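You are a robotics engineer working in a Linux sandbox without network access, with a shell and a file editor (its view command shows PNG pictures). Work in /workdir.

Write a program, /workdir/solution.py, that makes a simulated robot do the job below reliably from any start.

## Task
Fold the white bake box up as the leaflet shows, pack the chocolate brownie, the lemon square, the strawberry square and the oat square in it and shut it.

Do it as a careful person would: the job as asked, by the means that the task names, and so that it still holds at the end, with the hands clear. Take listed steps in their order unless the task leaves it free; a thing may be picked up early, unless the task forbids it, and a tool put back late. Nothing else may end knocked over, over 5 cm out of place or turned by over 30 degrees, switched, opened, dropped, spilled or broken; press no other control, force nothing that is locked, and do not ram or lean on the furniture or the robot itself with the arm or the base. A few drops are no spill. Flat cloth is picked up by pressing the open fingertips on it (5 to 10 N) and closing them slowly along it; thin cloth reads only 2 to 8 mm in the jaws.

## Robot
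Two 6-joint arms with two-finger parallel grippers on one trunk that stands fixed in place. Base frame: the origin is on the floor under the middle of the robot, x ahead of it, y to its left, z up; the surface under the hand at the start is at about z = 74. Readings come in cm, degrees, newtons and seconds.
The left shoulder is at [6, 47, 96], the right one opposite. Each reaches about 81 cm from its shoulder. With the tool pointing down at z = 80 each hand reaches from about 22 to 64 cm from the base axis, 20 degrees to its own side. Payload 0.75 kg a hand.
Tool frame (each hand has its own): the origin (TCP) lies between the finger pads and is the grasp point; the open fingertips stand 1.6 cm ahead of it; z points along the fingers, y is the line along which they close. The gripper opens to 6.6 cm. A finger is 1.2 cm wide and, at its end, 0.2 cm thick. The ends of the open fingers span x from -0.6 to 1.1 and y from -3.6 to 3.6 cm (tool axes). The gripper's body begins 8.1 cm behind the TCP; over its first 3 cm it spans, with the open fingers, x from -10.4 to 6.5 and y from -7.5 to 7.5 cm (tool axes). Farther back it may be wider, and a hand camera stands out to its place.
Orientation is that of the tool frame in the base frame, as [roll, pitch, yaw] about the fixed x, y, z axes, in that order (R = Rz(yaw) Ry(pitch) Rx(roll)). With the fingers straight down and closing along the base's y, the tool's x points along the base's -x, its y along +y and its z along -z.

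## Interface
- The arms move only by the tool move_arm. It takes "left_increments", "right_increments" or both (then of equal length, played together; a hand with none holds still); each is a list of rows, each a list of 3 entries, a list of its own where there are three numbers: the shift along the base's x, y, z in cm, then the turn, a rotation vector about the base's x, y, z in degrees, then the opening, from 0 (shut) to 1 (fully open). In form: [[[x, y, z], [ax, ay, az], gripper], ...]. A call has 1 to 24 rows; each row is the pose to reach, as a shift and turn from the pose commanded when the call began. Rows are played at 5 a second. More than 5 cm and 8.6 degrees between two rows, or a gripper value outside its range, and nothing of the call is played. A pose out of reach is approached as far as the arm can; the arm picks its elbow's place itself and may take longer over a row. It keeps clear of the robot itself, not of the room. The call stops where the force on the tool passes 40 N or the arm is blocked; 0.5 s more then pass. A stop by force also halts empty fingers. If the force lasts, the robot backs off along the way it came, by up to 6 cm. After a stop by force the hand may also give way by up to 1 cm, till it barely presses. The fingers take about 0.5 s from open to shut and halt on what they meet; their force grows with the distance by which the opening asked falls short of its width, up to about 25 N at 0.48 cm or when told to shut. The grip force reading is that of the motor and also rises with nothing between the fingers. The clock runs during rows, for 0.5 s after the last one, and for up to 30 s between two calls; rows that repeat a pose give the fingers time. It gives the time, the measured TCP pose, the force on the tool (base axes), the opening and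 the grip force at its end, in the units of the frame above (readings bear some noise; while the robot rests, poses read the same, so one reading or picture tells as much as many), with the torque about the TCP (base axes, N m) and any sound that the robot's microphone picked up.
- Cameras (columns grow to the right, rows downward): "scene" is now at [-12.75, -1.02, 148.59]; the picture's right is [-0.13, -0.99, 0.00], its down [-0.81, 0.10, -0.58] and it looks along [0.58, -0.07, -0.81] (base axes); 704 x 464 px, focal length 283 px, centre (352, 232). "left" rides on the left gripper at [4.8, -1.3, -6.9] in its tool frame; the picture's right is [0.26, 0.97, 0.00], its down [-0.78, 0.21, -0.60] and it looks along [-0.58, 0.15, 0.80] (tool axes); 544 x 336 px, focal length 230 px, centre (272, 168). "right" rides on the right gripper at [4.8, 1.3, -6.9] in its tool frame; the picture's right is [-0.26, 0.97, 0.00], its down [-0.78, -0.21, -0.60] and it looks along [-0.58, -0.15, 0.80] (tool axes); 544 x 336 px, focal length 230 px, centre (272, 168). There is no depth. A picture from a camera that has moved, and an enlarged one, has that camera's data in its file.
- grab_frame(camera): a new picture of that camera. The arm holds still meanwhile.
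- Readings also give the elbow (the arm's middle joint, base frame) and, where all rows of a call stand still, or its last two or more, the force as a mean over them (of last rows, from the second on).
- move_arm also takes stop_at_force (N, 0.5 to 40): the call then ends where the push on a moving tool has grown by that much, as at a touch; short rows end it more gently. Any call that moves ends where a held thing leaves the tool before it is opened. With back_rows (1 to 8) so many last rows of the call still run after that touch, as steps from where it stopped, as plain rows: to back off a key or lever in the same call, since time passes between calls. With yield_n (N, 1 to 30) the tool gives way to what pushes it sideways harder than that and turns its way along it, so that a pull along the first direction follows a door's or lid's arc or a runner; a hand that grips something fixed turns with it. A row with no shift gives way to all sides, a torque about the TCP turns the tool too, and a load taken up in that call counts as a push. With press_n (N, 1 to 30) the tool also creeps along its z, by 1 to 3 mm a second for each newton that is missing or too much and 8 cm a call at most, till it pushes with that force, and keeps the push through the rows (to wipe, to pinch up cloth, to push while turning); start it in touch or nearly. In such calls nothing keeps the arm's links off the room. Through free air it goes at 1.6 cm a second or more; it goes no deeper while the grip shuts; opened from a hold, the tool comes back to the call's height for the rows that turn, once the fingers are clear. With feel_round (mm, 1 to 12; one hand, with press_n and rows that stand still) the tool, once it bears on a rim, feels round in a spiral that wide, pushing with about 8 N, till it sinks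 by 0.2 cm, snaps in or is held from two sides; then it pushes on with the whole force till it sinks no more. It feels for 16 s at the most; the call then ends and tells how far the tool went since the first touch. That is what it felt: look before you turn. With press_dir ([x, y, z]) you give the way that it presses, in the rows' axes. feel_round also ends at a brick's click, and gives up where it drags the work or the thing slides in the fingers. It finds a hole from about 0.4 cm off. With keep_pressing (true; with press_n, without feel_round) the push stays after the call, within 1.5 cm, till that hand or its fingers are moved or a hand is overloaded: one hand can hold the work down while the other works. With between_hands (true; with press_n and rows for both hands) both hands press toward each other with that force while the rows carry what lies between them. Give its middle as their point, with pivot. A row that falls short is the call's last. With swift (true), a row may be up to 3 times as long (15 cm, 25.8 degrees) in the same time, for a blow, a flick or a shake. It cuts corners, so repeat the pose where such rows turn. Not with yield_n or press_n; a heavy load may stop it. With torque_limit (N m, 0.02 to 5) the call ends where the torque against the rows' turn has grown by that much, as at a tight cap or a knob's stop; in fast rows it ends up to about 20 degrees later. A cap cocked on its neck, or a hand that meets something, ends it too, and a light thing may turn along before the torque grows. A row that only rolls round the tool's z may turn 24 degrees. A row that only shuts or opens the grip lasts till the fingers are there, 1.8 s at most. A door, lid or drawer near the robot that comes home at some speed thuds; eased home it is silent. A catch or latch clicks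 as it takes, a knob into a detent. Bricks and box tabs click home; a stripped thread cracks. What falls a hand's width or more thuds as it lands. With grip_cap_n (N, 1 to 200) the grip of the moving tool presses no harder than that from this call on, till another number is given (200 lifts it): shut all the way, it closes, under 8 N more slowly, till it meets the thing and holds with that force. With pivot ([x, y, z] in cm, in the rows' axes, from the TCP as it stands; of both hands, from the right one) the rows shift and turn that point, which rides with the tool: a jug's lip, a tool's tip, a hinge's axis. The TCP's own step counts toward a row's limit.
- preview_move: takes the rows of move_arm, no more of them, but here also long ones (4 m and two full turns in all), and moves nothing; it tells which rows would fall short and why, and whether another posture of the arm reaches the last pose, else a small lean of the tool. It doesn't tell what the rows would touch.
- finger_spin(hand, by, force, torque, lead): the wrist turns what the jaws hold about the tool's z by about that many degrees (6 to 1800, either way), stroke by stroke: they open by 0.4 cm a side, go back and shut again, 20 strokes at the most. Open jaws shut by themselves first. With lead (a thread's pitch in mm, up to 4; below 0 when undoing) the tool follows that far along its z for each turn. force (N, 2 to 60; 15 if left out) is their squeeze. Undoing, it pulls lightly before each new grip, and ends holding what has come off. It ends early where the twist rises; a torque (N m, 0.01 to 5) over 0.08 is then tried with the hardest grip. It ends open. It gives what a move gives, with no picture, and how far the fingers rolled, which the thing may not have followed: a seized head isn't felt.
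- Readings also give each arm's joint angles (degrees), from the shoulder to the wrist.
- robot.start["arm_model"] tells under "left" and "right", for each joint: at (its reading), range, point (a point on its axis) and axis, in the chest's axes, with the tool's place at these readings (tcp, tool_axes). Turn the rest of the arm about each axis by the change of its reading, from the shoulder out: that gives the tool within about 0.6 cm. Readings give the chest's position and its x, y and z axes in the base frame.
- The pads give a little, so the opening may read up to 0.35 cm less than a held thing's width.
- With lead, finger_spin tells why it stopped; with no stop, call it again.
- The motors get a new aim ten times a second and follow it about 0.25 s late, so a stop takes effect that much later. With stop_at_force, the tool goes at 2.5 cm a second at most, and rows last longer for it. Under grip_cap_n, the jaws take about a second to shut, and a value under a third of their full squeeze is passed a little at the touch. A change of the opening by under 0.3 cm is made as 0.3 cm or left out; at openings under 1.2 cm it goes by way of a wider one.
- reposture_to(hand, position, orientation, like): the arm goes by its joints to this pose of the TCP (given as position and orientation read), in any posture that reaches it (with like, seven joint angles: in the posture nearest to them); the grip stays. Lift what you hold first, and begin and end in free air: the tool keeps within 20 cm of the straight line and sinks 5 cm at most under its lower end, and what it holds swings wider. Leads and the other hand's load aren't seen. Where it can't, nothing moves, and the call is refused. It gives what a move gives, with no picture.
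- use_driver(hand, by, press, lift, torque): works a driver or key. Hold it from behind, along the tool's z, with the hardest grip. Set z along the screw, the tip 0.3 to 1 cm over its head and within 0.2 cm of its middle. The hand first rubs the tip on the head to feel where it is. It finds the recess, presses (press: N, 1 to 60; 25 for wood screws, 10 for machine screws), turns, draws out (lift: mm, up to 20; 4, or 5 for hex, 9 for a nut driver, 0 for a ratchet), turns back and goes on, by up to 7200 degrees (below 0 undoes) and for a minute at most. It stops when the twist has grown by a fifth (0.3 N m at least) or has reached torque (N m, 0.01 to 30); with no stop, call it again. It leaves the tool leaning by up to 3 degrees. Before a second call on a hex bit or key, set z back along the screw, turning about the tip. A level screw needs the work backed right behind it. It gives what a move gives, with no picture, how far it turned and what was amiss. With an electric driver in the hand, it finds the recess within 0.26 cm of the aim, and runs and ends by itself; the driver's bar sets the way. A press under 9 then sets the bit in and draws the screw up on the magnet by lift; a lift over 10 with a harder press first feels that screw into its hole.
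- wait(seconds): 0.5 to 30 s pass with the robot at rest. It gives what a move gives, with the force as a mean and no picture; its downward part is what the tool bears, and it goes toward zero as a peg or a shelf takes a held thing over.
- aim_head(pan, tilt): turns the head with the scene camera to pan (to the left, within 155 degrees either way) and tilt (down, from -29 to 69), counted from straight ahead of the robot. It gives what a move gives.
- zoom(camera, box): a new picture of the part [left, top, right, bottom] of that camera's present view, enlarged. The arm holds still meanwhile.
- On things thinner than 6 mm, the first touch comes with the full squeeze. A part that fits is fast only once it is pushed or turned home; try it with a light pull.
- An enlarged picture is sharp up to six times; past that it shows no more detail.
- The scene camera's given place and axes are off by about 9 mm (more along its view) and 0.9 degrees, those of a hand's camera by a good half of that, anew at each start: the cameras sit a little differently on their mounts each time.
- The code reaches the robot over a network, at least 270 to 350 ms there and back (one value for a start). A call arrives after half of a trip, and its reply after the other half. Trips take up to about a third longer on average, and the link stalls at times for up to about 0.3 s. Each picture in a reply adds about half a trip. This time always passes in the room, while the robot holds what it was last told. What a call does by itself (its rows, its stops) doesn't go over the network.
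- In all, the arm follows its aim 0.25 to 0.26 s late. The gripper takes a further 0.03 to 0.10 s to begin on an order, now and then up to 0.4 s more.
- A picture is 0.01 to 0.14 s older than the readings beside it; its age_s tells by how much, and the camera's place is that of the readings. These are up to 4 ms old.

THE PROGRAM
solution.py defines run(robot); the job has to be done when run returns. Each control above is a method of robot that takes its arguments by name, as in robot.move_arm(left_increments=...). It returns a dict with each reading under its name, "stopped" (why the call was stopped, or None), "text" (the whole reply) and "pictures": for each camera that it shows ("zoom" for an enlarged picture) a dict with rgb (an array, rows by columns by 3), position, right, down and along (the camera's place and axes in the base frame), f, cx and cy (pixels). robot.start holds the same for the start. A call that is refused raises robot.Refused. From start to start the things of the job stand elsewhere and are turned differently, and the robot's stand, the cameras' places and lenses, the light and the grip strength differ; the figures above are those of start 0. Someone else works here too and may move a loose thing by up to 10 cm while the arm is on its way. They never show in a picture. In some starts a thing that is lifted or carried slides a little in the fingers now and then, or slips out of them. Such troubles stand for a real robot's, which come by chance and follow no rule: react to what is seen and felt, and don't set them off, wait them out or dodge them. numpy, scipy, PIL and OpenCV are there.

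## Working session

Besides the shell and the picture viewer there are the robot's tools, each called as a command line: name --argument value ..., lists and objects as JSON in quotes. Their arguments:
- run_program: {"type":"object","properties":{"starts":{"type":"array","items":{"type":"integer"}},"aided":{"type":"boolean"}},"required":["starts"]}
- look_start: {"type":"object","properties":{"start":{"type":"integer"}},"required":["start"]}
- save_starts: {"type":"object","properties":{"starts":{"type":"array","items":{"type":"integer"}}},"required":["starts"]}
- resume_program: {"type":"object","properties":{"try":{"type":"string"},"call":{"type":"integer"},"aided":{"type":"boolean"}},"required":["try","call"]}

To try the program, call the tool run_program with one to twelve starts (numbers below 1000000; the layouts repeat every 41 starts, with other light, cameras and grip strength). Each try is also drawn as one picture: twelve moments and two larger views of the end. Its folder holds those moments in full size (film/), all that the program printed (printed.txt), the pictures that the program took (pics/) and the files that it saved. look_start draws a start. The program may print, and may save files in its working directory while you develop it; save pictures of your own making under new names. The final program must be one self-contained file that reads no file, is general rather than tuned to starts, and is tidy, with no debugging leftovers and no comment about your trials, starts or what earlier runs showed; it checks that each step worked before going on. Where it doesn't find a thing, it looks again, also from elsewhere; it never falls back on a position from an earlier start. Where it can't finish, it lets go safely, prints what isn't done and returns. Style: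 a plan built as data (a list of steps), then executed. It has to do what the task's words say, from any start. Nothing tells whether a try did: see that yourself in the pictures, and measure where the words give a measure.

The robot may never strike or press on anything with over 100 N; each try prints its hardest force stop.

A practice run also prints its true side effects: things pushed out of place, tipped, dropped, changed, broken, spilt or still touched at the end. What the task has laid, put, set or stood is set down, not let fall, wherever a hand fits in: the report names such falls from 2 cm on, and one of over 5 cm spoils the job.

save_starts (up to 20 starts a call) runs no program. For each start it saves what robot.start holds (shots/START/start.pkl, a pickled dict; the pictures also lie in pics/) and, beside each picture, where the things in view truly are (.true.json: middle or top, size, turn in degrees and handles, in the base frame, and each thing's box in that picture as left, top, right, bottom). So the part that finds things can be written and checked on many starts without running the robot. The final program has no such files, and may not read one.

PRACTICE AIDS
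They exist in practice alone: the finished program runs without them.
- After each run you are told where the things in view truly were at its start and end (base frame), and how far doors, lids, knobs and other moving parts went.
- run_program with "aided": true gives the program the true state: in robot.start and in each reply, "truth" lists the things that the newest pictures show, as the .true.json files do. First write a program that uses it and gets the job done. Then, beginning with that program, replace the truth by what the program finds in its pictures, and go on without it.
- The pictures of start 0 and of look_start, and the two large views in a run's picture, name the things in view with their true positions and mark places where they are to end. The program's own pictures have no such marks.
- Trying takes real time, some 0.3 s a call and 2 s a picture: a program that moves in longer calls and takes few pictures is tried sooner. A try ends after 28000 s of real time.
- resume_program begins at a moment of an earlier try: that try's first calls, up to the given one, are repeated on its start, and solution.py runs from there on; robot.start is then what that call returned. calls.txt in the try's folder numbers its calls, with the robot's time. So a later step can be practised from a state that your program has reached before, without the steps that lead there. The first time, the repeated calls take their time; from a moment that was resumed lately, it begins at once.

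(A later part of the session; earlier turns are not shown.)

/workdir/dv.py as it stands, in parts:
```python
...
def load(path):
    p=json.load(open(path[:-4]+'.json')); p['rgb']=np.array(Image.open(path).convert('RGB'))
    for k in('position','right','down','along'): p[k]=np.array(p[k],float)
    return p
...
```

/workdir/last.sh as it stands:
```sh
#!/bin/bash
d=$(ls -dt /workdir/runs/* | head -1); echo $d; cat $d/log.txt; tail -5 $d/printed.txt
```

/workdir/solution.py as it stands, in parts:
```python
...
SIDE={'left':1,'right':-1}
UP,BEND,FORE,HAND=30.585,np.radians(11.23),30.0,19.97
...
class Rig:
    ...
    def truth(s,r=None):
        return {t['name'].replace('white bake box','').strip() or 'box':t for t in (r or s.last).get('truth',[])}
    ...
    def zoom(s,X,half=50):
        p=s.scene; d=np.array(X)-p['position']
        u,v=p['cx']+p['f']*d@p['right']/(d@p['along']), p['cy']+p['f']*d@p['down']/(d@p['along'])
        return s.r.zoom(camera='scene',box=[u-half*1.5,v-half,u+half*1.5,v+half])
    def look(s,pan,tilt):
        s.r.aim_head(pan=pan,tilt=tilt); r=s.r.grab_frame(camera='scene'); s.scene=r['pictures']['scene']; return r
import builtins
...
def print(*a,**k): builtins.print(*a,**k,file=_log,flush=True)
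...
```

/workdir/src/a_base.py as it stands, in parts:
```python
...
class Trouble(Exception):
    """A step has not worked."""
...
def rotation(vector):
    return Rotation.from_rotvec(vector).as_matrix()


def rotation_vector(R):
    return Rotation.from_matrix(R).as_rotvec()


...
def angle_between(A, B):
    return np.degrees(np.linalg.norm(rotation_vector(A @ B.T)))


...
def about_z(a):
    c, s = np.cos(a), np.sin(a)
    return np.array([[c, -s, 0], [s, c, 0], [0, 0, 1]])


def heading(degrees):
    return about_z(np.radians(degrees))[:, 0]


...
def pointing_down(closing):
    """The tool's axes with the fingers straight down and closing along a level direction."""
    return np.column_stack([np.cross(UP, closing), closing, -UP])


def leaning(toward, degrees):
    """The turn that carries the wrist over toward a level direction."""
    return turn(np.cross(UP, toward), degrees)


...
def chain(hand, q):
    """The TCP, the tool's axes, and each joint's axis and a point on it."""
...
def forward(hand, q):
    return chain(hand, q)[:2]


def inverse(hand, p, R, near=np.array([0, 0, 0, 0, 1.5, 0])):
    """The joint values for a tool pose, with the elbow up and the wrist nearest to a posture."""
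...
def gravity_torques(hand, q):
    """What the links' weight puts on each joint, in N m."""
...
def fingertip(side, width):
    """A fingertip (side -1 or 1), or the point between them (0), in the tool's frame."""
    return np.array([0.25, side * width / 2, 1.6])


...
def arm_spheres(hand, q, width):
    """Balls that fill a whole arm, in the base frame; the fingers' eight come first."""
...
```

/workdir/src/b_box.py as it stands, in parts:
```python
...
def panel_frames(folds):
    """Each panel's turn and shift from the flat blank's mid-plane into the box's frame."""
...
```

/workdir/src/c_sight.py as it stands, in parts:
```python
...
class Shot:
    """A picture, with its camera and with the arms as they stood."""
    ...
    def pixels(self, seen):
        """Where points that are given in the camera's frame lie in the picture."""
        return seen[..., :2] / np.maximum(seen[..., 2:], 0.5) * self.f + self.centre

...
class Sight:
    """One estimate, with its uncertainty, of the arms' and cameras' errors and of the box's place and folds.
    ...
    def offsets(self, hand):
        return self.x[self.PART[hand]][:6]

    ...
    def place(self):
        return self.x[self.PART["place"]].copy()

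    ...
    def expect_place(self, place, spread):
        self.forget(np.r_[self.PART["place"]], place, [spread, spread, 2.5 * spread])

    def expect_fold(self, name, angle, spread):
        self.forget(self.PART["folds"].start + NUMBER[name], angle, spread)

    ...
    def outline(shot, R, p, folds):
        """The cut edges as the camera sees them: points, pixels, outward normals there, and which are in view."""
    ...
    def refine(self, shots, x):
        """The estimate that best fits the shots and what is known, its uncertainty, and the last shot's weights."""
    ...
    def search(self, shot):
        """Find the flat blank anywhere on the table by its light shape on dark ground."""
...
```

```bash
cd /workdir; cat > src/d_rig.py <<'E'

# --------------------------------------------------------------------------
# Moving the arms
# --------------------------------------------------------------------------

STIFFNESS = np.array([43, 265, 227, 10.4, 37, 10.4])   # of the joints, N m per radian
FRICTION = np.array([0.14, 0.3, 0.47, 0.2, 0.22, 0.13])  # how far they lag, degrees
SAG = np.array([0, 0.2, 0.12, 0.8, 0.75, 0])           # degrees per N m of weight


@dataclass
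class Pose:
    """Where a fingertip (side -1 or 1) or the point between the two (0) is to be."""
    tip: np.ndarray
    R: np.ndarray
    gap: float = FULL_GAP   # the opening that is asked for
    side: int = 0
    width: float = None     # the opening to expect, where the fingers meet something
    push: np.ndarray = field(default_factory=lambda: np.zeros(3))

    @property
    def opening(self):
        return self.gap if self.width is None else self.width

    @property
    def tcp(self):
        return self.tip - self.R @ fingertip(self.side, self.opening)

    def but(self, **changes):
        return replace(self, **changes)

    def shifted(self, by):
        return replace(self, tip=self.tip + by)

    def toward(self, goal, share):
        """The pose that share of the way to the goal; the goal's fingertip goes straight."""
        def blend(a, b):
            return a + (b - a) * share

        start = self.tcp + self.R @ fingertip(goal.side, self.opening)
        gap = blend(self.gap, goal.gap) if goal.width is None and self.width is None else goal.gap
        return Pose(blend(start, goal.tip), rotation(rotation_vector(goal.R @ self.R.T) * share) @ self.R, gap,
                    goal.side, blend(self.opening, goal.opening), blend(self.push, goal.push))


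class Arm:
    """One arm's readings and commands. Commands lead the wanted pose by what the joints lag and sag."""

    def __init__(self, hand, sight, reply):
        self.hand, self.sight = hand, sight
        self.direction, self.trim = np.zeros(6, int), np.zeros((3, 6))
        self.read(reply)
        self.anchor(FULL_GAP)

    def read(self, reply):
        R = Rotation.from_euler("xyz", reply[f"{self.hand}_orientation"], degrees=True).as_matrix()
        joints = np.radians(np.delete(reply[f"{self.hand}_joint angles"], 2))
        self.q_read = inverse(self.hand, np.array(reply[f"{self.hand}_position"]), R, joints)
        self.width, self.grip = reply[f"{self.hand}_width"], reply[f"{self.hand}_gripper_force"]

    @property
    def q(self):
        return self.q_read + self.sight.offsets(self.hand)

    def now(self, side=0):
        tcp, R = forward(self.hand, self.q)
        return Pose(tcp + R @ fingertip(side, self.width), R, self.width, side)

    def anchor(self, gap):
        """Start anew from where the arm stands, when its last command is not known."""
        self.wanted, self.q_wanted, self.adrift = self.now().but(gap=gap, width=self.width), self.q, True
        self.command = forward(self.hand, self.q_read)

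    def command_for(self, pose):
        """The TCP pose to command next in order to come to a pose."""
        q = inverse(self.hand, pose.tcp, pose.R, self.q_wanted)
        self.direction = np.where(abs(q - self.q_wanted) > 2e-4, np.sign(q - self.q_wanted), self.direction).astype(int)
        self.wanted, self.q_wanted = pose, q
        weight, (_, _, axes, points) = gravity_torques(self.hand, q), chain(self.hand, q)
        lag = FRICTION + [0, 0.13 * abs(weight[1]), 0, 0, 0, 0]
        lead = np.radians(lag * self.direction - SAG * weight) + self.trim[self.direction + 1, range(6)]
        lead += np.cross(axes, (pose.tip - points) / 100) @ pose.push / STIFFNESS
        return forward(self.hand, q - self.sight.offsets(self.hand) + lead)

    def learn(self, q_before):
        """After a move through free air, correct the lead by a part of what was missed."""
        moved = abs(self.q - q_before) > np.radians(1.0)
        self.trim[self.direction + 1, range(6)] += 0.4 * moved * np.clip(self.q_wanted - self.q, -0.01, 0.01)


class Rig:
    """The robot's controls, in true coordinates."""

    def __init__(self, robot):
        self.robot, self.sight, self.reply = robot, Sight(), robot.start
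        self.arms = {hand: Arm(hand, self.sight, robot.start) for hand in SIDE}

    def take(self, reply):
        self.reply = reply
        for arm in self.arms.values():
            arm.read(reply)
        return reply

    def shot(self, hand=None):
        camera = hand or "scene"
        return Shot(self.take(self.robot.grab_frame(camera=camera))["pictures"][camera], hand, self.arms)

    def close_up(self, overview, points):
        """An enlarged scene picture that shows these points."""
        R, p = self.sight.camera(overview)
        uv, size = overview.pixels((points - p) @ R), np.array(overview.grey.shape[::-1])
        half = size * min(0.5, max(((uv.max(0) - uv.min(0)) / 2 + 6) / size))
        middle = np.clip((uv.max(0) + uv.min(0)) / 2, half, size - half)
        reply = self.take(self.robot.zoom(camera="scene", box=[*(middle - half), *(middle + half)]))
        return Shot(reply["pictures"]["zoom"], None, self.arms)

    def settle(self, hand):
        """Make an arm's commanded pose known again. It has to be in free air."""
        arm = self.arms[hand]
        if arm.adrift:
            p, R = forward(hand, arm.q_read)
            angles = Rotation.from_matrix(R).as_euler("xyz", degrees=True)
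            self.take(self.robot.reposture_to(hand=hand, position=list(p), orientation=list(angles),
                                              like=self.reply[f"{hand}_joint angles"]))
            arm.anchor(arm.wanted.gap)
            arm.command, arm.adrift = (p, R), False

    def move(self, paths, step=2.5, spin=6.0, hold=1, free=False, **options):
        """Take one or both hands through lists of poses, by at most step (cm) and spin (degrees) a row."""
        arms = [self.arms[hand] for hand in paths]
        before, rows = [arm.q for arm in arms], [[(*arm.command, None) for arm in arms]]
        for goals in zip(*paths.values()):
            starts = [arm.wanted for arm in arms]
            count = max(max(np.linalg.norm(a.tcp - b.tcp) / step, angle_between(a.R, b.R) / spin,
                            abs(a.opening - b.opening) / (2 * step), 0.1) for a, b in zip(starts, goals))
            for share in np.linspace(0, 1, int(np.ceil(count)) + 1)[1:]:
                poses = [a.toward(b, share) for a, b in zip(starts, goals)]
                rows += self.split(rows[-1], [(*arm.command_for(pose), pose.gap) for arm, pose in zip(arms, poses)])
            for arm, goal in zip(arms, goals):
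                arm.wanted = goal
        rows = rows[1:] + rows[-1:] * hold
        for first in range(0, len(rows), 24):
            self.play(arms, rows[first:first + 24], options)
        if free:
            for arm, q in zip(arms, before):
                arm.learn(q)

    @staticmethod
    def split(last, row):
        """Rows that lead on to the given one within the limits of a row."""
        count = int(np.ceil(max(max(np.linalg.norm(b[0] - a[0]) / 4.9, angle_between(a[1], b[1]) / 8.4, 0.1)
                                for a, b in zip(last, row))))
        return [[(a[0] + (b[0] - a[0]) * u, rotation(rotation_vector(b[1] @ a[1].T) * u) @ a[1], b[2])
                 for a, b in zip(last, row)] for u in np.linspace(0, 1, count + 1)[1:]]

    def play(self, arms, rows, options):
        increments = {}
        for arm, own in zip(arms, zip(*rows)):
            p0, R0 = arm.command
            increments[f"{arm.hand}_increments"] = [
                [list(p - p0), list(np.degrees(rotation_vector(R @ R0.T))), float(np.clip(gap / FULL_GAP, 0, 1))]
                for p, R, gap in own]
            arm.command = own[-1][:2]
        reply = self.take(self.robot.move_arm(**increments, **options))
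        if reply["stopped"] or "as far as" in reply["text"]:
            for arm, (_, _, gap) in zip(arms, rows[-1]):
                arm.anchor(gap)
            raise Trouble(f"a move ended early ({reply['stopped'] or 'out of reach'})")

E
cat > src/e_work.py <<'E'

# --------------------------------------------------------------------------
# The bench
# --------------------------------------------------------------------------

PLATFORM_FRONT, PLATFORM_TOP = 16.5, 83.3
REST = {hand: Pose(np.array([24.0, 58.0 * s, 101.0]), pointing_down(heading(90 + 32 * s)), FULL_GAP)
        for hand, s in SIDE.items()}


def posture(hand, pose):
    """The joint values for a pose, with the hand not flipped over."""
    q = inverse(hand, pose.tcp, pose.R, np.array([0, 0, 0, 0, 9.0, 0]) * 0 + [0, 0, 0, 0, 1.5, 0])
    if q[4] < 0:
        q[3:] = (np.array([q[3] + np.pi, -q[4], q[5] + np.pi]) + np.pi) % (2 * np.pi) - np.pi
    return q


def slack(hand, pose):
    """How far (degrees) the arm stays from its joints' ends and from a straight wrist in a pose."""
    q = posture(hand, pose)
    if np.linalg.norm(forward(hand, q)[0] - pose.tcp) > 0.05:
        return -30.0
    return np.degrees(min(*(q - JOINT_LOW), *(JOINT_HIGH - q), q[2] - 0.4, q[4] - 0.25, 2.0 - abs(q[3])))


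class Bench:
    def __init__(self, robot):
        self.rig = Rig(robot)
        self.sight, self.arms = self.rig.sight, self.rig.arms
        self.overview = None

    # ---- the box's frame

    def axes(self):
        return about_z(np.radians(self.sight.place[2]))

    def at(self, x, y, z=0.0):
        return np.array([*self.sight.place[:2], TABLE]) + self.axes() @ [x, y, z]

    def way(self, x, y):
        return self.axes() @ [x, y, 0.0]

    def corners(self):
        return np.array([self.at(*(R @ [*corner, 0] + t)) for panel, R, t in
                         zip(PANELS.values(), *panel_frames(self.sight.folds)) for corner in panel.hull])

    # ---- moving

    def move(self, hand, *poses, **options):
        self.rig.move({hand: poses}, **options)

    def travel(self, hand, goal, height=10.0):
        """Go up, over by the joints and down to a pose."""
        arm = self.arms[hand]
        start = arm.wanted.but(push=np.zeros(3))
        top = max(TABLE + height, min(start.tip[2], goal.tip[2]))
        start, over = (pose.shifted(UP * max(0.0, top - pose.tip[2])) for pose in (start, goal))
        if arm.adrift:
            self.move(hand, start)
            self.rig.settle(hand)
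        a, b = inverse(hand, start.tcp, start.R, arm.q_wanted), posture(hand, over)
        path = []
        for share in np.linspace(0, 1, int(np.degrees(abs(b - a).max()) / 6) + 2):
            tcp, R = forward(hand, a + (b - a) * share)
            tip = tcp + R @ fingertip(0, 0)
            tip[2] = max(tip[2], min(top, start.tip[2], over.tip[2]))
            path.append(Pose(tip, R, goal.gap if share > 0.3 else start.gap))
        self.move(hand, *path, goal, step=4.5, spin=8.0, hold=2, free=True)

    # ---- looking

    def look(self, hand=None):
        shot = self.rig.shot(hand) if hand else self.rig.close_up(self.overview, self.corners())
        self.last_shot = shot
        return self.sight.see(shot)

    def find_box(self):
        self.rig.take(self.rig.robot.aim_head(pan=0, tilt=52))
        for hand in SIDE:
            self.travel(hand, REST[hand], 24)
        self.overview = self.rig.shot()
        self.sight.search(self.overview)
        if not self.look():
            raise Trouble("the box was not found")

    def viewpoints(self, hand, count):
        """Varied poses from which a hand's camera sees much of the blank's outline."""
        lens = Shot(self.rig.robot.start["pictures"][hand], hand, {h: Arm(h, self.sight, self.rig.robot.start) for h in SIDE})
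        edges = np.array([self.at(*point) for point in EDGE_POINT])
        random, poses = np.random.default_rng(1), []
        for _ in range(4000):
            R = leaning(heading(random.uniform(0, 360)), random.uniform(0, 35)) @ pointing_down(heading(random.uniform(0, 360)))
            pose = Pose(np.array([random.uniform(24, 48), random.uniform(-25, 55), TABLE + random.uniform(7, 17)]), R)
            seen = ((edges - pose.tcp) @ R - lens.p) @ lens.R
            uv = lens.pixels(seen)
            shown = (uv > 10).all(1) & (uv < [534, 115]).all(1) & (seen[:, 2] < 40)
            if shown.sum() < 110 or slack(hand, pose) < 6:
                continue
            balls = arm_spheres(hand, posture(hand, pose), FULL_GAP)
            if (balls[:, 0] + balls[:, 3]).max() < 54 and (balls[:21, 0] - balls[:21, 3]).min() > PLATFORM_FRONT + 2:
                poses.append(pose)
        joints = np.array([posture(hand, pose) for pose in poses]) * [3, 2, 2, 1.5, 1.5, 1]
        chosen = [0]
        while len(chosen) < min(count, len(poses)):
            chosen.append(np.argmax(np.linalg.norm(joints[:, None] - joints[chosen], axis=2).min(1)))
        return [poses[k] for k in sorted(chosen, key=lambda k: joints[k, 5])]

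    def calibrate(self):
        """Learn the arms' and cameras' errors from views of the flat blank."""
        shots, fresh = [self.last_shot], Sight()
        fresh.expect_place(self.sight.place, 2.0)
        for hand in SIDE:
            for pose in self.viewpoints(hand, 10):
                self.travel(hand, pose, 12)
                if self.look(hand):
                    shots.append(self.last_shot)
            self.travel(hand, REST[hand], 24)
        self.sight.x, self.sight.P, _ = fresh.refine(shots, self.sight.x)
E
cat > src/dev.py <<'E'

import pickle, builtins, os
np.set_printoptions(precision=2,suppress=True,linewidth=170)
_log=open('log.txt','w')
def log(*a,**k): builtins.print(*a,**k,file=_log,flush=True)
class Spy:
    def __init__(s,robot,n=0): s.r=robot; s.n=n; s.start=robot.start; s.Refused=robot.Refused; s.truth={}; s.note(robot.start)
    def note(s,r):
        for t in r.get('truth',[]): s.truth[t['name'].replace('white bake box','').strip() or 'box']=t
    def __getattr__(s,k):
        def f(**a):
            r=getattr(s.r,k)(**a); s.n+=k!='preview_move'; s.note(r)
            ex=[l for l in r['text'].split('\n') if not l.startswith(('time','left_','right_','chest','head','left joints','right joints'))]
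            if ex and k not in('grab_frame','zoom'): log('  !!',s.n,' '.join(ex)[:200])
            return r
        return f
AB=lambda k:''.join(w[0] for w in k.split()) if k!='lid' else k
def tangles(B): return {k:t['now'] for k,t in B.rig.robot.truth.items() if 'now' in t}
def state(B,tag='',h=None):
    T=B.rig.robot.truth; b=T.get('box'); s=''
    if h:
        a=B.arms[h]; n=a.now(a.wanted.side); RB=B.axes()
        s='tip%s e%s w%.2f g%.0f F%s'%((n.tip-B.at(0,0))@RB,(n.tcp-a.wanted.tcp)@RB,a.width,a.grip,(np.array(B.rig.reply[h+'_ft_force'])@RB).round(0))
    if b: s+=' box%s%s'%((np.r_[b['centre'][:2],b['yaw']]-B.sight.place).round(1),' z%.1f t%d'%(b['centre'][2],b['tilt']) if b['tilt'] or b['centre'][2]>74.25 else '')
    now={AB(k):round(v) for k,v in tangles(B).items()}; old=getattr(B,'_old',{}); B._old=now
    log(B.rig.robot.n,tag,s,' '.join('%s=%d'%(k,v) for k,v in now.items() if v!=old.get(k,0)))
def cheat(B,place=False):
    for k,v in tangles(B).items(): B.sight.expect_fold(k,v,.3)
def save(B,name):
    r=B.rig.robot; B.rig.robot=None; rep=B.rig.reply; B.rig.reply={k:v for k,v in rep.items() if k!='pictures'}
    D=dict(B={k:v for k,v in vars(B).items() if k not in('rig','sight','arms','overview','last_shot') and not callable(v)},sight=vars(B.sight),arms={h:{k:(vars(v) if k=='wanted' else v) for k,v in vars(a).items() if k!='sight'} for h,a in B.arms.items()},overview=vars(B.overview),n=r.n,truth=r.truth)
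    pickle.dump(D,open(name+'.pkl','wb')); B.rig.robot=r; log('SAVED',name,'call',r.n)
def restore(B,path):
    D=pickle.load(open('/workdir/runs/'+path+'.pkl','rb')); vars(B).update(D['B']); vars(B.sight).update(D['sight'])
    for h,a in D['arms'].items(): vars(B.arms[h]).update(a); B.arms[h].wanted=Pose(**a['wanted'])
    B.overview=Shot.__new__(Shot); vars(B.overview).update(D['overview']); B.rig.robot.n=D['n']; B.rig.robot.truth={**D['truth'],**B.rig.robot.truth}
E
cat > mk.sh <<'E'
#!/bin/bash
cd /workdir; cat src/[a-z]_*.py src/dev.py ${1:-exp.py} > solution.py; python3 -m py_compile solution.py
E
chmod +x mk.sh
cat > exp.py <<'E'
def run(robot):
    B=Bench(Spy(robot)); B.find_box(); state(B,'found'); B.calibrate(); state(B,'cal')
    for h in SIDE: x=B.sight.x[Sight.PART[h]]; sd=np.sqrt(np.diag(B.sight.P))[Sight.PART[h]]; log(h,np.degrees(x[:9]),x[9:],'sd',np.degrees(sd[:9]),sd[9:])
    B.look(); save(B,'cal')
    h='left'
    for x,y,yaw,ln in((-5,0,0,0),(5,5,0,0),(0,20,0,0),(0,20,60,0),(-5,0,0,30),(-5,0,0,-30),(0,28,0,30)):
        u=B.way(*heading(yaw)[:2]); P=Pose(B.at(x,y,4),leaning(u,ln)@pointing_down(u),0)
        B.travel(h,P,6); B.move(h,P.but(tip=B.at(x,y,.3),push=-6*UP),step=.5,hold=2); state(B,'touch',h); B.move(h,P)
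E
./mk.sh
```

```text
(no output)
```

run_program --starts '[8]' --aided true

```text
start 8: the program crashed; ended at 15 s after 8 calls; force stops 0; side effects: none; picture: runs/016_start8/film.png
truly, at the start (base frame, cm): white bake box middle [40.4, 20.9, 74.1], turned -14.0 degrees; chocolate brownie middle [62.3, -30.2, 76.2], turned 37.0 degrees; white bake box inside top [40.4, 21.1, 74.3], turned -14.0 degrees; lemon square middle [57.0, -23.9, 76.2], turned 30.0 degrees; strawberry square middle [53.0, -16.6, 76.2], turned 36.0 degrees; oat square middle [47.8, -10.3, 76.2], turned 32.0 degrees; white bake box front wall middle [37.8, 10.1, 74.1], turned to -0.0 degrees (shut 90.0, open 0.0); white bake box wall top middle [37.1, 7.4, 74.1], turned to -0.0 degrees (shut 90.0, open 0.0); white bake box left front ear middle [27.4, 12.5, 74.1], turned to -0.0 degrees (shut 90.0, open 0.0); white bake box inner wall middle [36.5, 4.7, 74.1], turned to 0.0 degrees (shut 90.0, open 0.0); white bake box left side middle [30.1, 23.4, 74.1], turned to 0.0 degrees (shut 90.0, open 0.0); white bake box right front ear middle [48.1, 7.5, 74.1], turned to -0.0 degrees (shut 90.0, open 0.0); slate board middle [55.0, -20.2, 74.6], turned 34.0 degrees; white bake box right side middle [50.7, 18.4, 74.1], turned to 0.0 degrees (shut 90.0, open 0.0); white bake box back wall middle [43.0, 31.7, 74.1], turned to -0.0 degrees (shut 90.0, open 0.0); white bake box left back ear middle [32.7, 34.2, 74.1], turned to 0.0 degrees (shut 90.0, open 0.0)
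truly, at the end (base frame, cm): white bake box middle [40.4, 20.9, 74.1], turned -14.0 degrees; chocolate brownie middle [62.3, -30.2, 76.2], turned 37.0 degrees; white bake box inside top [40.4, 21.1, 74.3], turned -14.0 degrees; lemon square middle [57.0, -23.9, 76.2], turned 30.0 degrees; strawberry square middle [53.0, -16.6, 76.2], turned 36.0 degrees; oat square middle [47.8, -10.3, 76.2], turned 32.0 degrees; white bake box left lid wing middle [36.3, 44.6, 74.1], turned to 0.0 degrees (shut 90.0, open 0.0); white bake box lid flap middle [47.9, 51.9, 74.1], turned to 0.0 degrees (shut 90.0, open 0.0); white bake box left back ear middle [32.7, 34.2, 74.1], turned to 0.0 degrees (shut 90.0, open 0.0); white bake box lid middle [45.5, 42.0, 74.1], turned to 0.0 degrees (shut 90.0, open 0.0); cutlery cup middle [47.7, -78.0, 79.0], turned -90.0 degrees; white bake box back wall middle [43.0, 31.7, 74.1], turned to -0.0 degrees (shut 90.0, open 0.0)
truly, parts that move: white bake box front wall turns from 90 (shut) to 0 (open) degrees: -0 at the start, -0 to -0 on the way, -0 at the end; white bake box wall top turns from 90 (shut) to 0 (open) degrees: -0 at the start, -0 to -0 on the way, -0 at the end; white bake box left front ear turns from 90 (shut) to 0 (open) degrees: -0 at the start, -0 to -0 on the way, -0 at the end; white bake box inner wall turns from 90 (shut) to 0 (open) degrees: 0 at the start, 0 to 0 on the way, 0 at the end; white bake box left side turns from 90 (shut) to 0 (open) degrees: 0 at the start, 0 to 0 on the way, 0 at the end; white bake box right front ear turns from 90 (shut) to 0 (open) degrees: -0 at the start, -0 to -0 on the way, -0 at the end; white bake box right side turns from 90 (shut) to 0 (open) degrees: 0 at the start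, 0 to 0 on the way, 0 at the end; white bake box back wall turns from 90 (shut) to 0 (open) degrees: -0 at the start, -0 to -0 on the way, -0 at the end
Traceback (most recent call last):
  File "solution.py", line 829, in run
    B=Bench(Spy(robot)); B.find_box(); state(B,'found'); B.calibrate(); state(B,'cal')
                         ~~~~~~~~~~^^
  File "solution.py", line 754, in find_box
    self.overview = self.rig.shot()
                    ~~~~~~~~~~~~~^^
  File "solution.py", line 609, in shot
    return Shot(self.take(self.robot.grab_frame(camera=camera))["pictures"][camera], hand, self.arms)
                ~~~~~~~~~^^^^^^^^^^^^^^^^^^^^^^^^^^^^^^^^^^^^^^
  File "solution.py", line 604, in take
    arm.read(reply)
    ~~~~~~~~^^^^^^^
  File "solution.py", line 559, in read
    R = Rotation.from_euler("xyz", reply[f"{self.hand}_orientation"], degrees=True).as_matrix()
                                   ~~~~~^^^^^^^^^^^^^^^^^^^^^^^^^^^^
KeyError: 'left_orientation'
```

```bash
cd /workdir; ./last.sh; tail -3 $(ls -dt runs/* | head -1)/calls.txt | cut -c1-150
```

```text
/workdir/runs/016_start8
    ~~~~~~~~^^^^^^^
  File "solution.py", line 559, in read
    R = Rotation.from_euler("xyz", reply[f"{self.hand}_orientation"], degrees=True).as_matrix()
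                                   ~~~~~^^^^^^^^^^^^^^^^^^^^^^^^^^^^
KeyError: 'left_orientation'
6 11.0 s reposture_to
7 14.7 s move_arm
8 15.1 s grab_frame
```

```bash
cd /workdir; python3 - <<'E'
s=open('src/d_rig.py').read()
s=s.replace('''Shot(self.take(self.robot.grab_frame(camera=camera))["pictures"][camera], hand, self.arms)''','''Shot(self.robot.grab_frame(camera=camera)["pictures"][camera], hand, self.arms)''')
s=s.replace('''reply = self.take(self.robot.zoom(camera="scene", box=[*(middle - half), *(middle + half)]))''','''reply = self.robot.zoom(camera="scene", box=[*(middle - half), *(middle + half)])''')
open('src/d_rig.py','w').write(s)
E
cat > mock.py <<'E'
"""kinematic stand-in for dry runs: python3 mock.py [start] [ckpt]"""
import sys,os,json,pickle,numpy as np,cv2,gc
n=sys.argv[1] if len(sys.argv)>1 else '8'
os.makedirs('/tmp/mock',exist_ok=True); src=open('/workdir/solution.py').read(); os.chdir('/tmp/mock')
import types; M=types.ModuleType('sol'); sys.modules['sol']=M; exec(compile(src,'/workdir/solution.py','exec'),M.__dict__)
class Robot:
    class Refused(Exception): pass
    def __init__(s):
        s.start=pickle.load(open(f'/workdir/shots/{n}/start.pkl','rb')); T=json.load(open(f'/workdir/shots/{n}/pics/000_scene.true.json'))['things']
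        s.start['truth']=T; b=T[0]; s.place=[*b['centre'][:2],b['yaw']]; S=M.Sight(); s.arms={h:M.Arm(h,S,s.start) for h in M.SIDE}
        s.lens={h:M.Shot(s.start['pictures'][h],h,s.arms) for h in M.SIDE}; s.pose={h:M.forward(h,a.q_read) for h,a in s.arms.items()}; s.q={h:a.q_read for h,a in s.arms.items()}; s.g={h:1 for h in M.SIDE}; s.first=True; s.B=None
    def bench(s):
        if s.B is None:
            s.B=[o for o in gc.get_objects() if isinstance(o,M.Bench)][0]
            if s.B.overview is not None:
                for h,a in s.B.arms.items(): s.pose[h]=a.command; s.q[h]=a.q_read
        return s.B
    def reply(s):
        r=dict(stopped=None,text='time')
        for h,(p,R) in s.pose.items():
            q=s.q[h]=M.inverse(h,p,R,s.q[h])
            if (q<M.JOINT_LOW).any() or (q>M.JOINT_HIGH).any(): print('LIMIT',h,np.degrees(q).round())
            r.update({h+'_position':list(p),h+'_orientation':list(M.Rotation.from_matrix(R).as_euler('xyz',degrees=True)),h+'_joint angles':list(np.degrees(np.insert(q,2,0))),h+'_width':s.g[h]*6.6,h+'_gripper_force':0,h+'_ft_force':[0,0,0]})
        return r
    def move_arm(s,**k):
        s.bench()
        for h in M.SIDE:
            rows=k.get(h+'_increments')
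            if rows:
                assert len(rows)<=24; p,R=s.pose[h]
                for d,a,g in rows: s.pose[h]=(p+d,M.rotation(np.radians(a))@R); s.g[h]=g; r=s.reply()
        return r
    def reposture_to(s,hand,position,orientation,like=None): s.pose[hand]=(np.array(position),M.Rotation.from_euler('xyz',orientation,degrees=True).as_matrix()); return s.reply()
    def aim_head(s,**k): s.bench(); return s.reply()
    def wait(s,**k): return s.reply()
    def render(s,pic,W,H,R,p):
        B=s.bench(); known=B.sight.place.any(); place=B.sight.place if known else s.place; im=np.full((H,W,3),60,np.uint8); RB=M.about_z(np.radians(place[2]))
        for pan,Rp,t in zip(M.PANELS.values(),*M.panel_frames(B.sight.folds)):
            X=(np.c_[pan.outline,np.full(len(pan.outline),.15)]@Rp.T+t)@RB.T+[*place[:2],74]; d=(X-p)@R
            if d[:,2].min()>.5: cv2.fillPoly(im,[np.int32((d[:,:2]/d[:,2:]*pic['f']+[pic['cx']-.5,pic['cy']-.5])*16)],(220,220,220),cv2.LINE_AA,4)
        return dict(pic,rgb=im,position=p,right=R[:,0],down=R[:,1],along=R[:,2])
    def grab_frame(s,camera):
        pic=s.start['pictures'][camera]
        if camera=='scene': return dict(text='',pictures={camera:s.render(pic,704,464,np.array([pic['right'],pic['down'],pic['along']]).T,np.array(pic['position']))})
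        p,R=s.pose[camera]; L=s.lens[camera]; return dict(text='',pictures={camera:s.render(pic,544,336,R@L.R,p+R@L.p)})
    def zoom(s,camera,box):
        pic=s.start['pictures']['scene']; k=704/(box[2]-box[0]); z=dict(pic,f=pic['f']*k,cx=(pic['cx']-box[0])*k,cy=(pic['cy']-box[1])*k)
        return dict(text='',pictures={'zoom':s.render(z,704,464,np.array([pic['right'],pic['down'],pic['along']]).T,np.array(pic['position']))})
M.run(Robot()); print('mock ok')
E
./mk.sh; time python3 mock.py 8; cat /tmp/mock/log.txt
```

```text
mock ok
9 found  box[ 0.1 -0.1  0.1] 
59 cal  box[0.4 0.1 0.6] 
left [ 0.53 -0.06  0.1   0.01 -0.05  0.04  0.06  0.15 -0.  ] [-0.06  0.04  0.08] sd [0.14 0.08 0.09 0.04 0.06 0.35 0.05 0.05 0.34] [0.02 0.04 0.04]
right [-0.17 -0.2   0.69  0.08 -0.44  0.05 -0.08  0.09  0.  ] [-0.53 -0.21  0.09] sd [0.08 0.25 0.25 0.1  0.16 0.4  0.12 0.12 0.34] [0.08 0.08 0.12]
SAVED cal call 60
63 touch tip[-5.39  0.19 -0.14] e[-0.37  0.18 -0.44] w0.00 g0 F[0. 0. 0.] box[0.4 0.1 0.6] 
66 touch tip[ 4.57  5.12 -0.27] e[-0.41  0.11 -0.57] w0.00 g0 F[0. 0. 0.] box[0.4 0.1 0.6] 
69 touch tip[-0.45 19.96 -0.17] e[-0.43 -0.03 -0.47] w0.00 g0 F[0. 0. 0.] box[0.4 0.1 0.6] 
72 touch tip[-0.44 19.97 -0.16] e[-0.42 -0.03 -0.47] w0.00 g0 F[0. 0. 0.] box[0.4 0.1 0.6] 
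75 touch tip[-4.86  0.29 -0.19] e[ 0.12  0.27 -0.49] w0.00 g0 F[0. 0. 0.] box[0.4 0.1 0.6] 
78 touch tip[-5.52  0.12 -0.25] e[-0.49  0.11 -0.53] w0.00 g0 F[0. 0. 0.] box[0.4 0.1 0.6] 
81 touch tip[ 0.11 27.79 -0.22] e[ 0.1  -0.2  -0.51] w0.00 g0 F[0. 0. 0.] box[0.4 0.1 0.6] 
real	0m6.459s
user	0m6.549s
sys	0m0.296s
```

run_program --starts '[8]' --aided true

```text
start 8: the program ran to its end; ended at 226 s after 82 calls; force stops 0; side effects: none; picture: runs/017_start8/film.png
truly, at the start (base frame, cm): white bake box middle [40.4, 20.9, 74.1], turned -14.0 degrees; chocolate brownie middle [62.3, -30.2, 76.2], turned 37.0 degrees; white bake box inside top [40.4, 21.1, 74.3], turned -14.0 degrees; lemon square middle [57.0, -23.9, 76.2], turned 30.0 degrees; strawberry square middle [53.0, -16.6, 76.2], turned 36.0 degrees; oat square middle [47.8, -10.3, 76.2], turned 32.0 degrees; white bake box front wall middle [37.8, 10.1, 74.1], turned to -0.0 degrees (shut 90.0, open 0.0); white bake box wall top middle [37.1, 7.4, 74.1], turned to -0.0 degrees (shut 90.0, open 0.0); white bake box left front ear middle [27.4, 12.5, 74.1], turned to -0.0 degrees (shut 90.0, open 0.0); white bake box inner wall middle [36.5, 4.7, 74.1], turned to 0.0 degrees (shut 90.0, open 0.0); white bake box left side middle [30.1, 23.4, 74.1], turned to 0.0 degrees (shut 90.0, open 0.0); white bake box right front ear middle [48.1, 7.5, 74.1], turned to -0.0 degrees (shut 90.0, open 0.0); slate board middle [55.0, -20.2, 74.6], turned 34.0 degrees; white bake box right side middle [50.7, 18.4, 74.1], turned to 0.0 degrees (shut 90.0, open 0.0); white bake box back wall middle [43.0, 31.7, 74.1], turned to -0.0 degrees (shut 90.0, open 0.0); white bake box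 left back ear middle [32.7, 34.2, 74.1], turned to 0.0 degrees (shut 90.0, open 0.0)
truly, at the end (base frame, cm): white bake box middle [40.6, 20.8, 74.2], turned -14.0 degrees; chocolate brownie middle [62.3, -30.2, 76.2], turned 37.0 degrees; white bake box inside top [40.6, 21.0, 74.3], turned -14.0 degrees; lemon square middle [57.0, -23.9, 76.2], turned 30.0 degrees; strawberry square middle [53.0, -16.6, 76.2], turned 36.0 degrees; oat square middle [47.8, -10.3, 76.2], turned 32.0 degrees; white bake box lid flap middle [48.1, 51.8, 74.2], turned to 0.0 degrees (shut 90.0, open 0.0); white bake box lid middle [45.7, 41.9, 74.1], turned to 0.0 degrees (shut 90.0, open 0.0); white bake box right lid wing middle [55.1, 40.0, 74.2], turned to 0.0 degrees (shut 90.0, open 0.0); white bake box left lid wing middle [36.4, 44.5, 74.2], turned to 0.0 degrees (shut 90.0, open 0.0); white bake box back wall middle [43.2, 31.6, 74.2], turned to -0.0 degrees (shut 90.0, open 0.0); white bake box right back ear middle [53.5, 29.0, 74.2], turned to 0.0 degrees (shut 90.0, open 0.0); white bake box left back ear middle [32.9, 34.1, 74.2], turned to 0.0 degrees (shut 90.0, open 0.0); box leaflet middle [72.0, 30.2, 87.3], turned -98.0 degrees; white bake box right side middle [50.9, 18.3, 74.2], turned to 0.0 degrees (shut 90.0, open 0.0); white bake box left side middle [30.2, 23.3, 74.2], turned to 0.0 degrees (shut 90.0, open 0.0)
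truly, parts that move: white bake box front wall turns from 90 (shut) to 0 (open) degrees: -0 at the start, -0 to -0 on the way, 0 at the end; white bake box wall top turns from 90 (shut) to 0 (open) degrees: -0 at the start, -0 to -0 on the way, -0 at the end; white bake box left front ear turns from 90 (shut) to 0 (open) degrees: -0 at the start, -0 to -0 on the way, 0 at the end; white bake box inner wall turns from 90 (shut) to 0 (open) degrees: 0 at the start, 0 to 0 on the way, -0 at the end; white bake box left side turns from 90 (shut) to 0 (open) degrees: 0 at the start, 0 to 0 on the way, 0 at the end; white bake box right front ear turns from 90 (shut) to 0 (open) degrees: -0 at the start, -0 to -0 on the way, 0 at the end; white bake box right side turns from 90 (shut) to 0 (open) degrees: 0 at the start, 0 to 0 on the way, 0 at the end; white bake box back wall turns from 90 (shut) to 0 (open) degrees: -0 at the start, -0 to -0 on the way, -0 at the end
```

```bash
cd /workdir; ./last.sh; sed -n 58,61p $(ls -dt runs/* | head -1)/calls.txt | cut -c1-150
```

```text
/workdir/runs/017_start8
9 found  box[-0.9  0.2 -0.2] 
59 cal  box[ 0.6 -0.  -0.3] 
left [ 1.13  0.04 -0.24 -2.71  2.   -2.86 -0.42  0.19  0.04] [-0.23 -0.    0.02] sd [0.08 0.07 0.09 0.05 0.07 0.35 0.06 0.06 0.34] [0.03 0.04 0.04]
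right [ 1.24  0.22  0.05 -3.51  0.56  2.58 -0.36 -0.08  0.05] [ 0.11 -0.3   0.62] sd [0.05 0.21 0.31 0.07 0.14 0.36 0.07 0.08 0.34] [0.03 0.04 0.07]
SAVED cal call 60
63 touch tip[-5.26  0.09  0.31] e[-0.25  0.08  0.01] w0.00 g24 F[-5.  4. 19.] box[ 0.6 -0.  -0.3] 
66 touch tip[4.78 5.19 0.34] e[-0.21  0.19  0.04] w0.00 g24 F[-5.  2. 19.] box[ 0.6 -0.  -0.3] 
69 touch tip[-0.31 20.06  0.36] e[-0.29  0.07  0.06] w0.00 g24 F[-4.  2. 15.] box[ 0.7 -0.  -0.3] 
72 touch tip[-0.23 19.98  0.36] e[-0.22 -0.01  0.06] w0.00 g24 F[-5. -1. 17.] box[ 0.6 -0.  -0.3] 
75 touch tip[-4.78  0.15  0.35] e[0.2  0.14 0.06] w0.00 g24 F[-4.  2. 11.] box[ 0.6 -0.  -0.3] 
78 touch tip[-5.07 -0.18  0.36] e[-0.06 -0.18  0.07] w0.00 g24 F[-9.  4. 17.] box[ 0.8 -0.1 -0.3] 
81 touch tip[ 0.21 27.89  0.35] e[ 0.2  -0.1   0.06] w0.00 g24 F[-5. -1. 11.] box[ 0.8 -0.1 -0.3] 
58 160.1 s move_arm
59 163.8 s move_arm
60 164.6 s zoom
61 170.6 s move_arm
```

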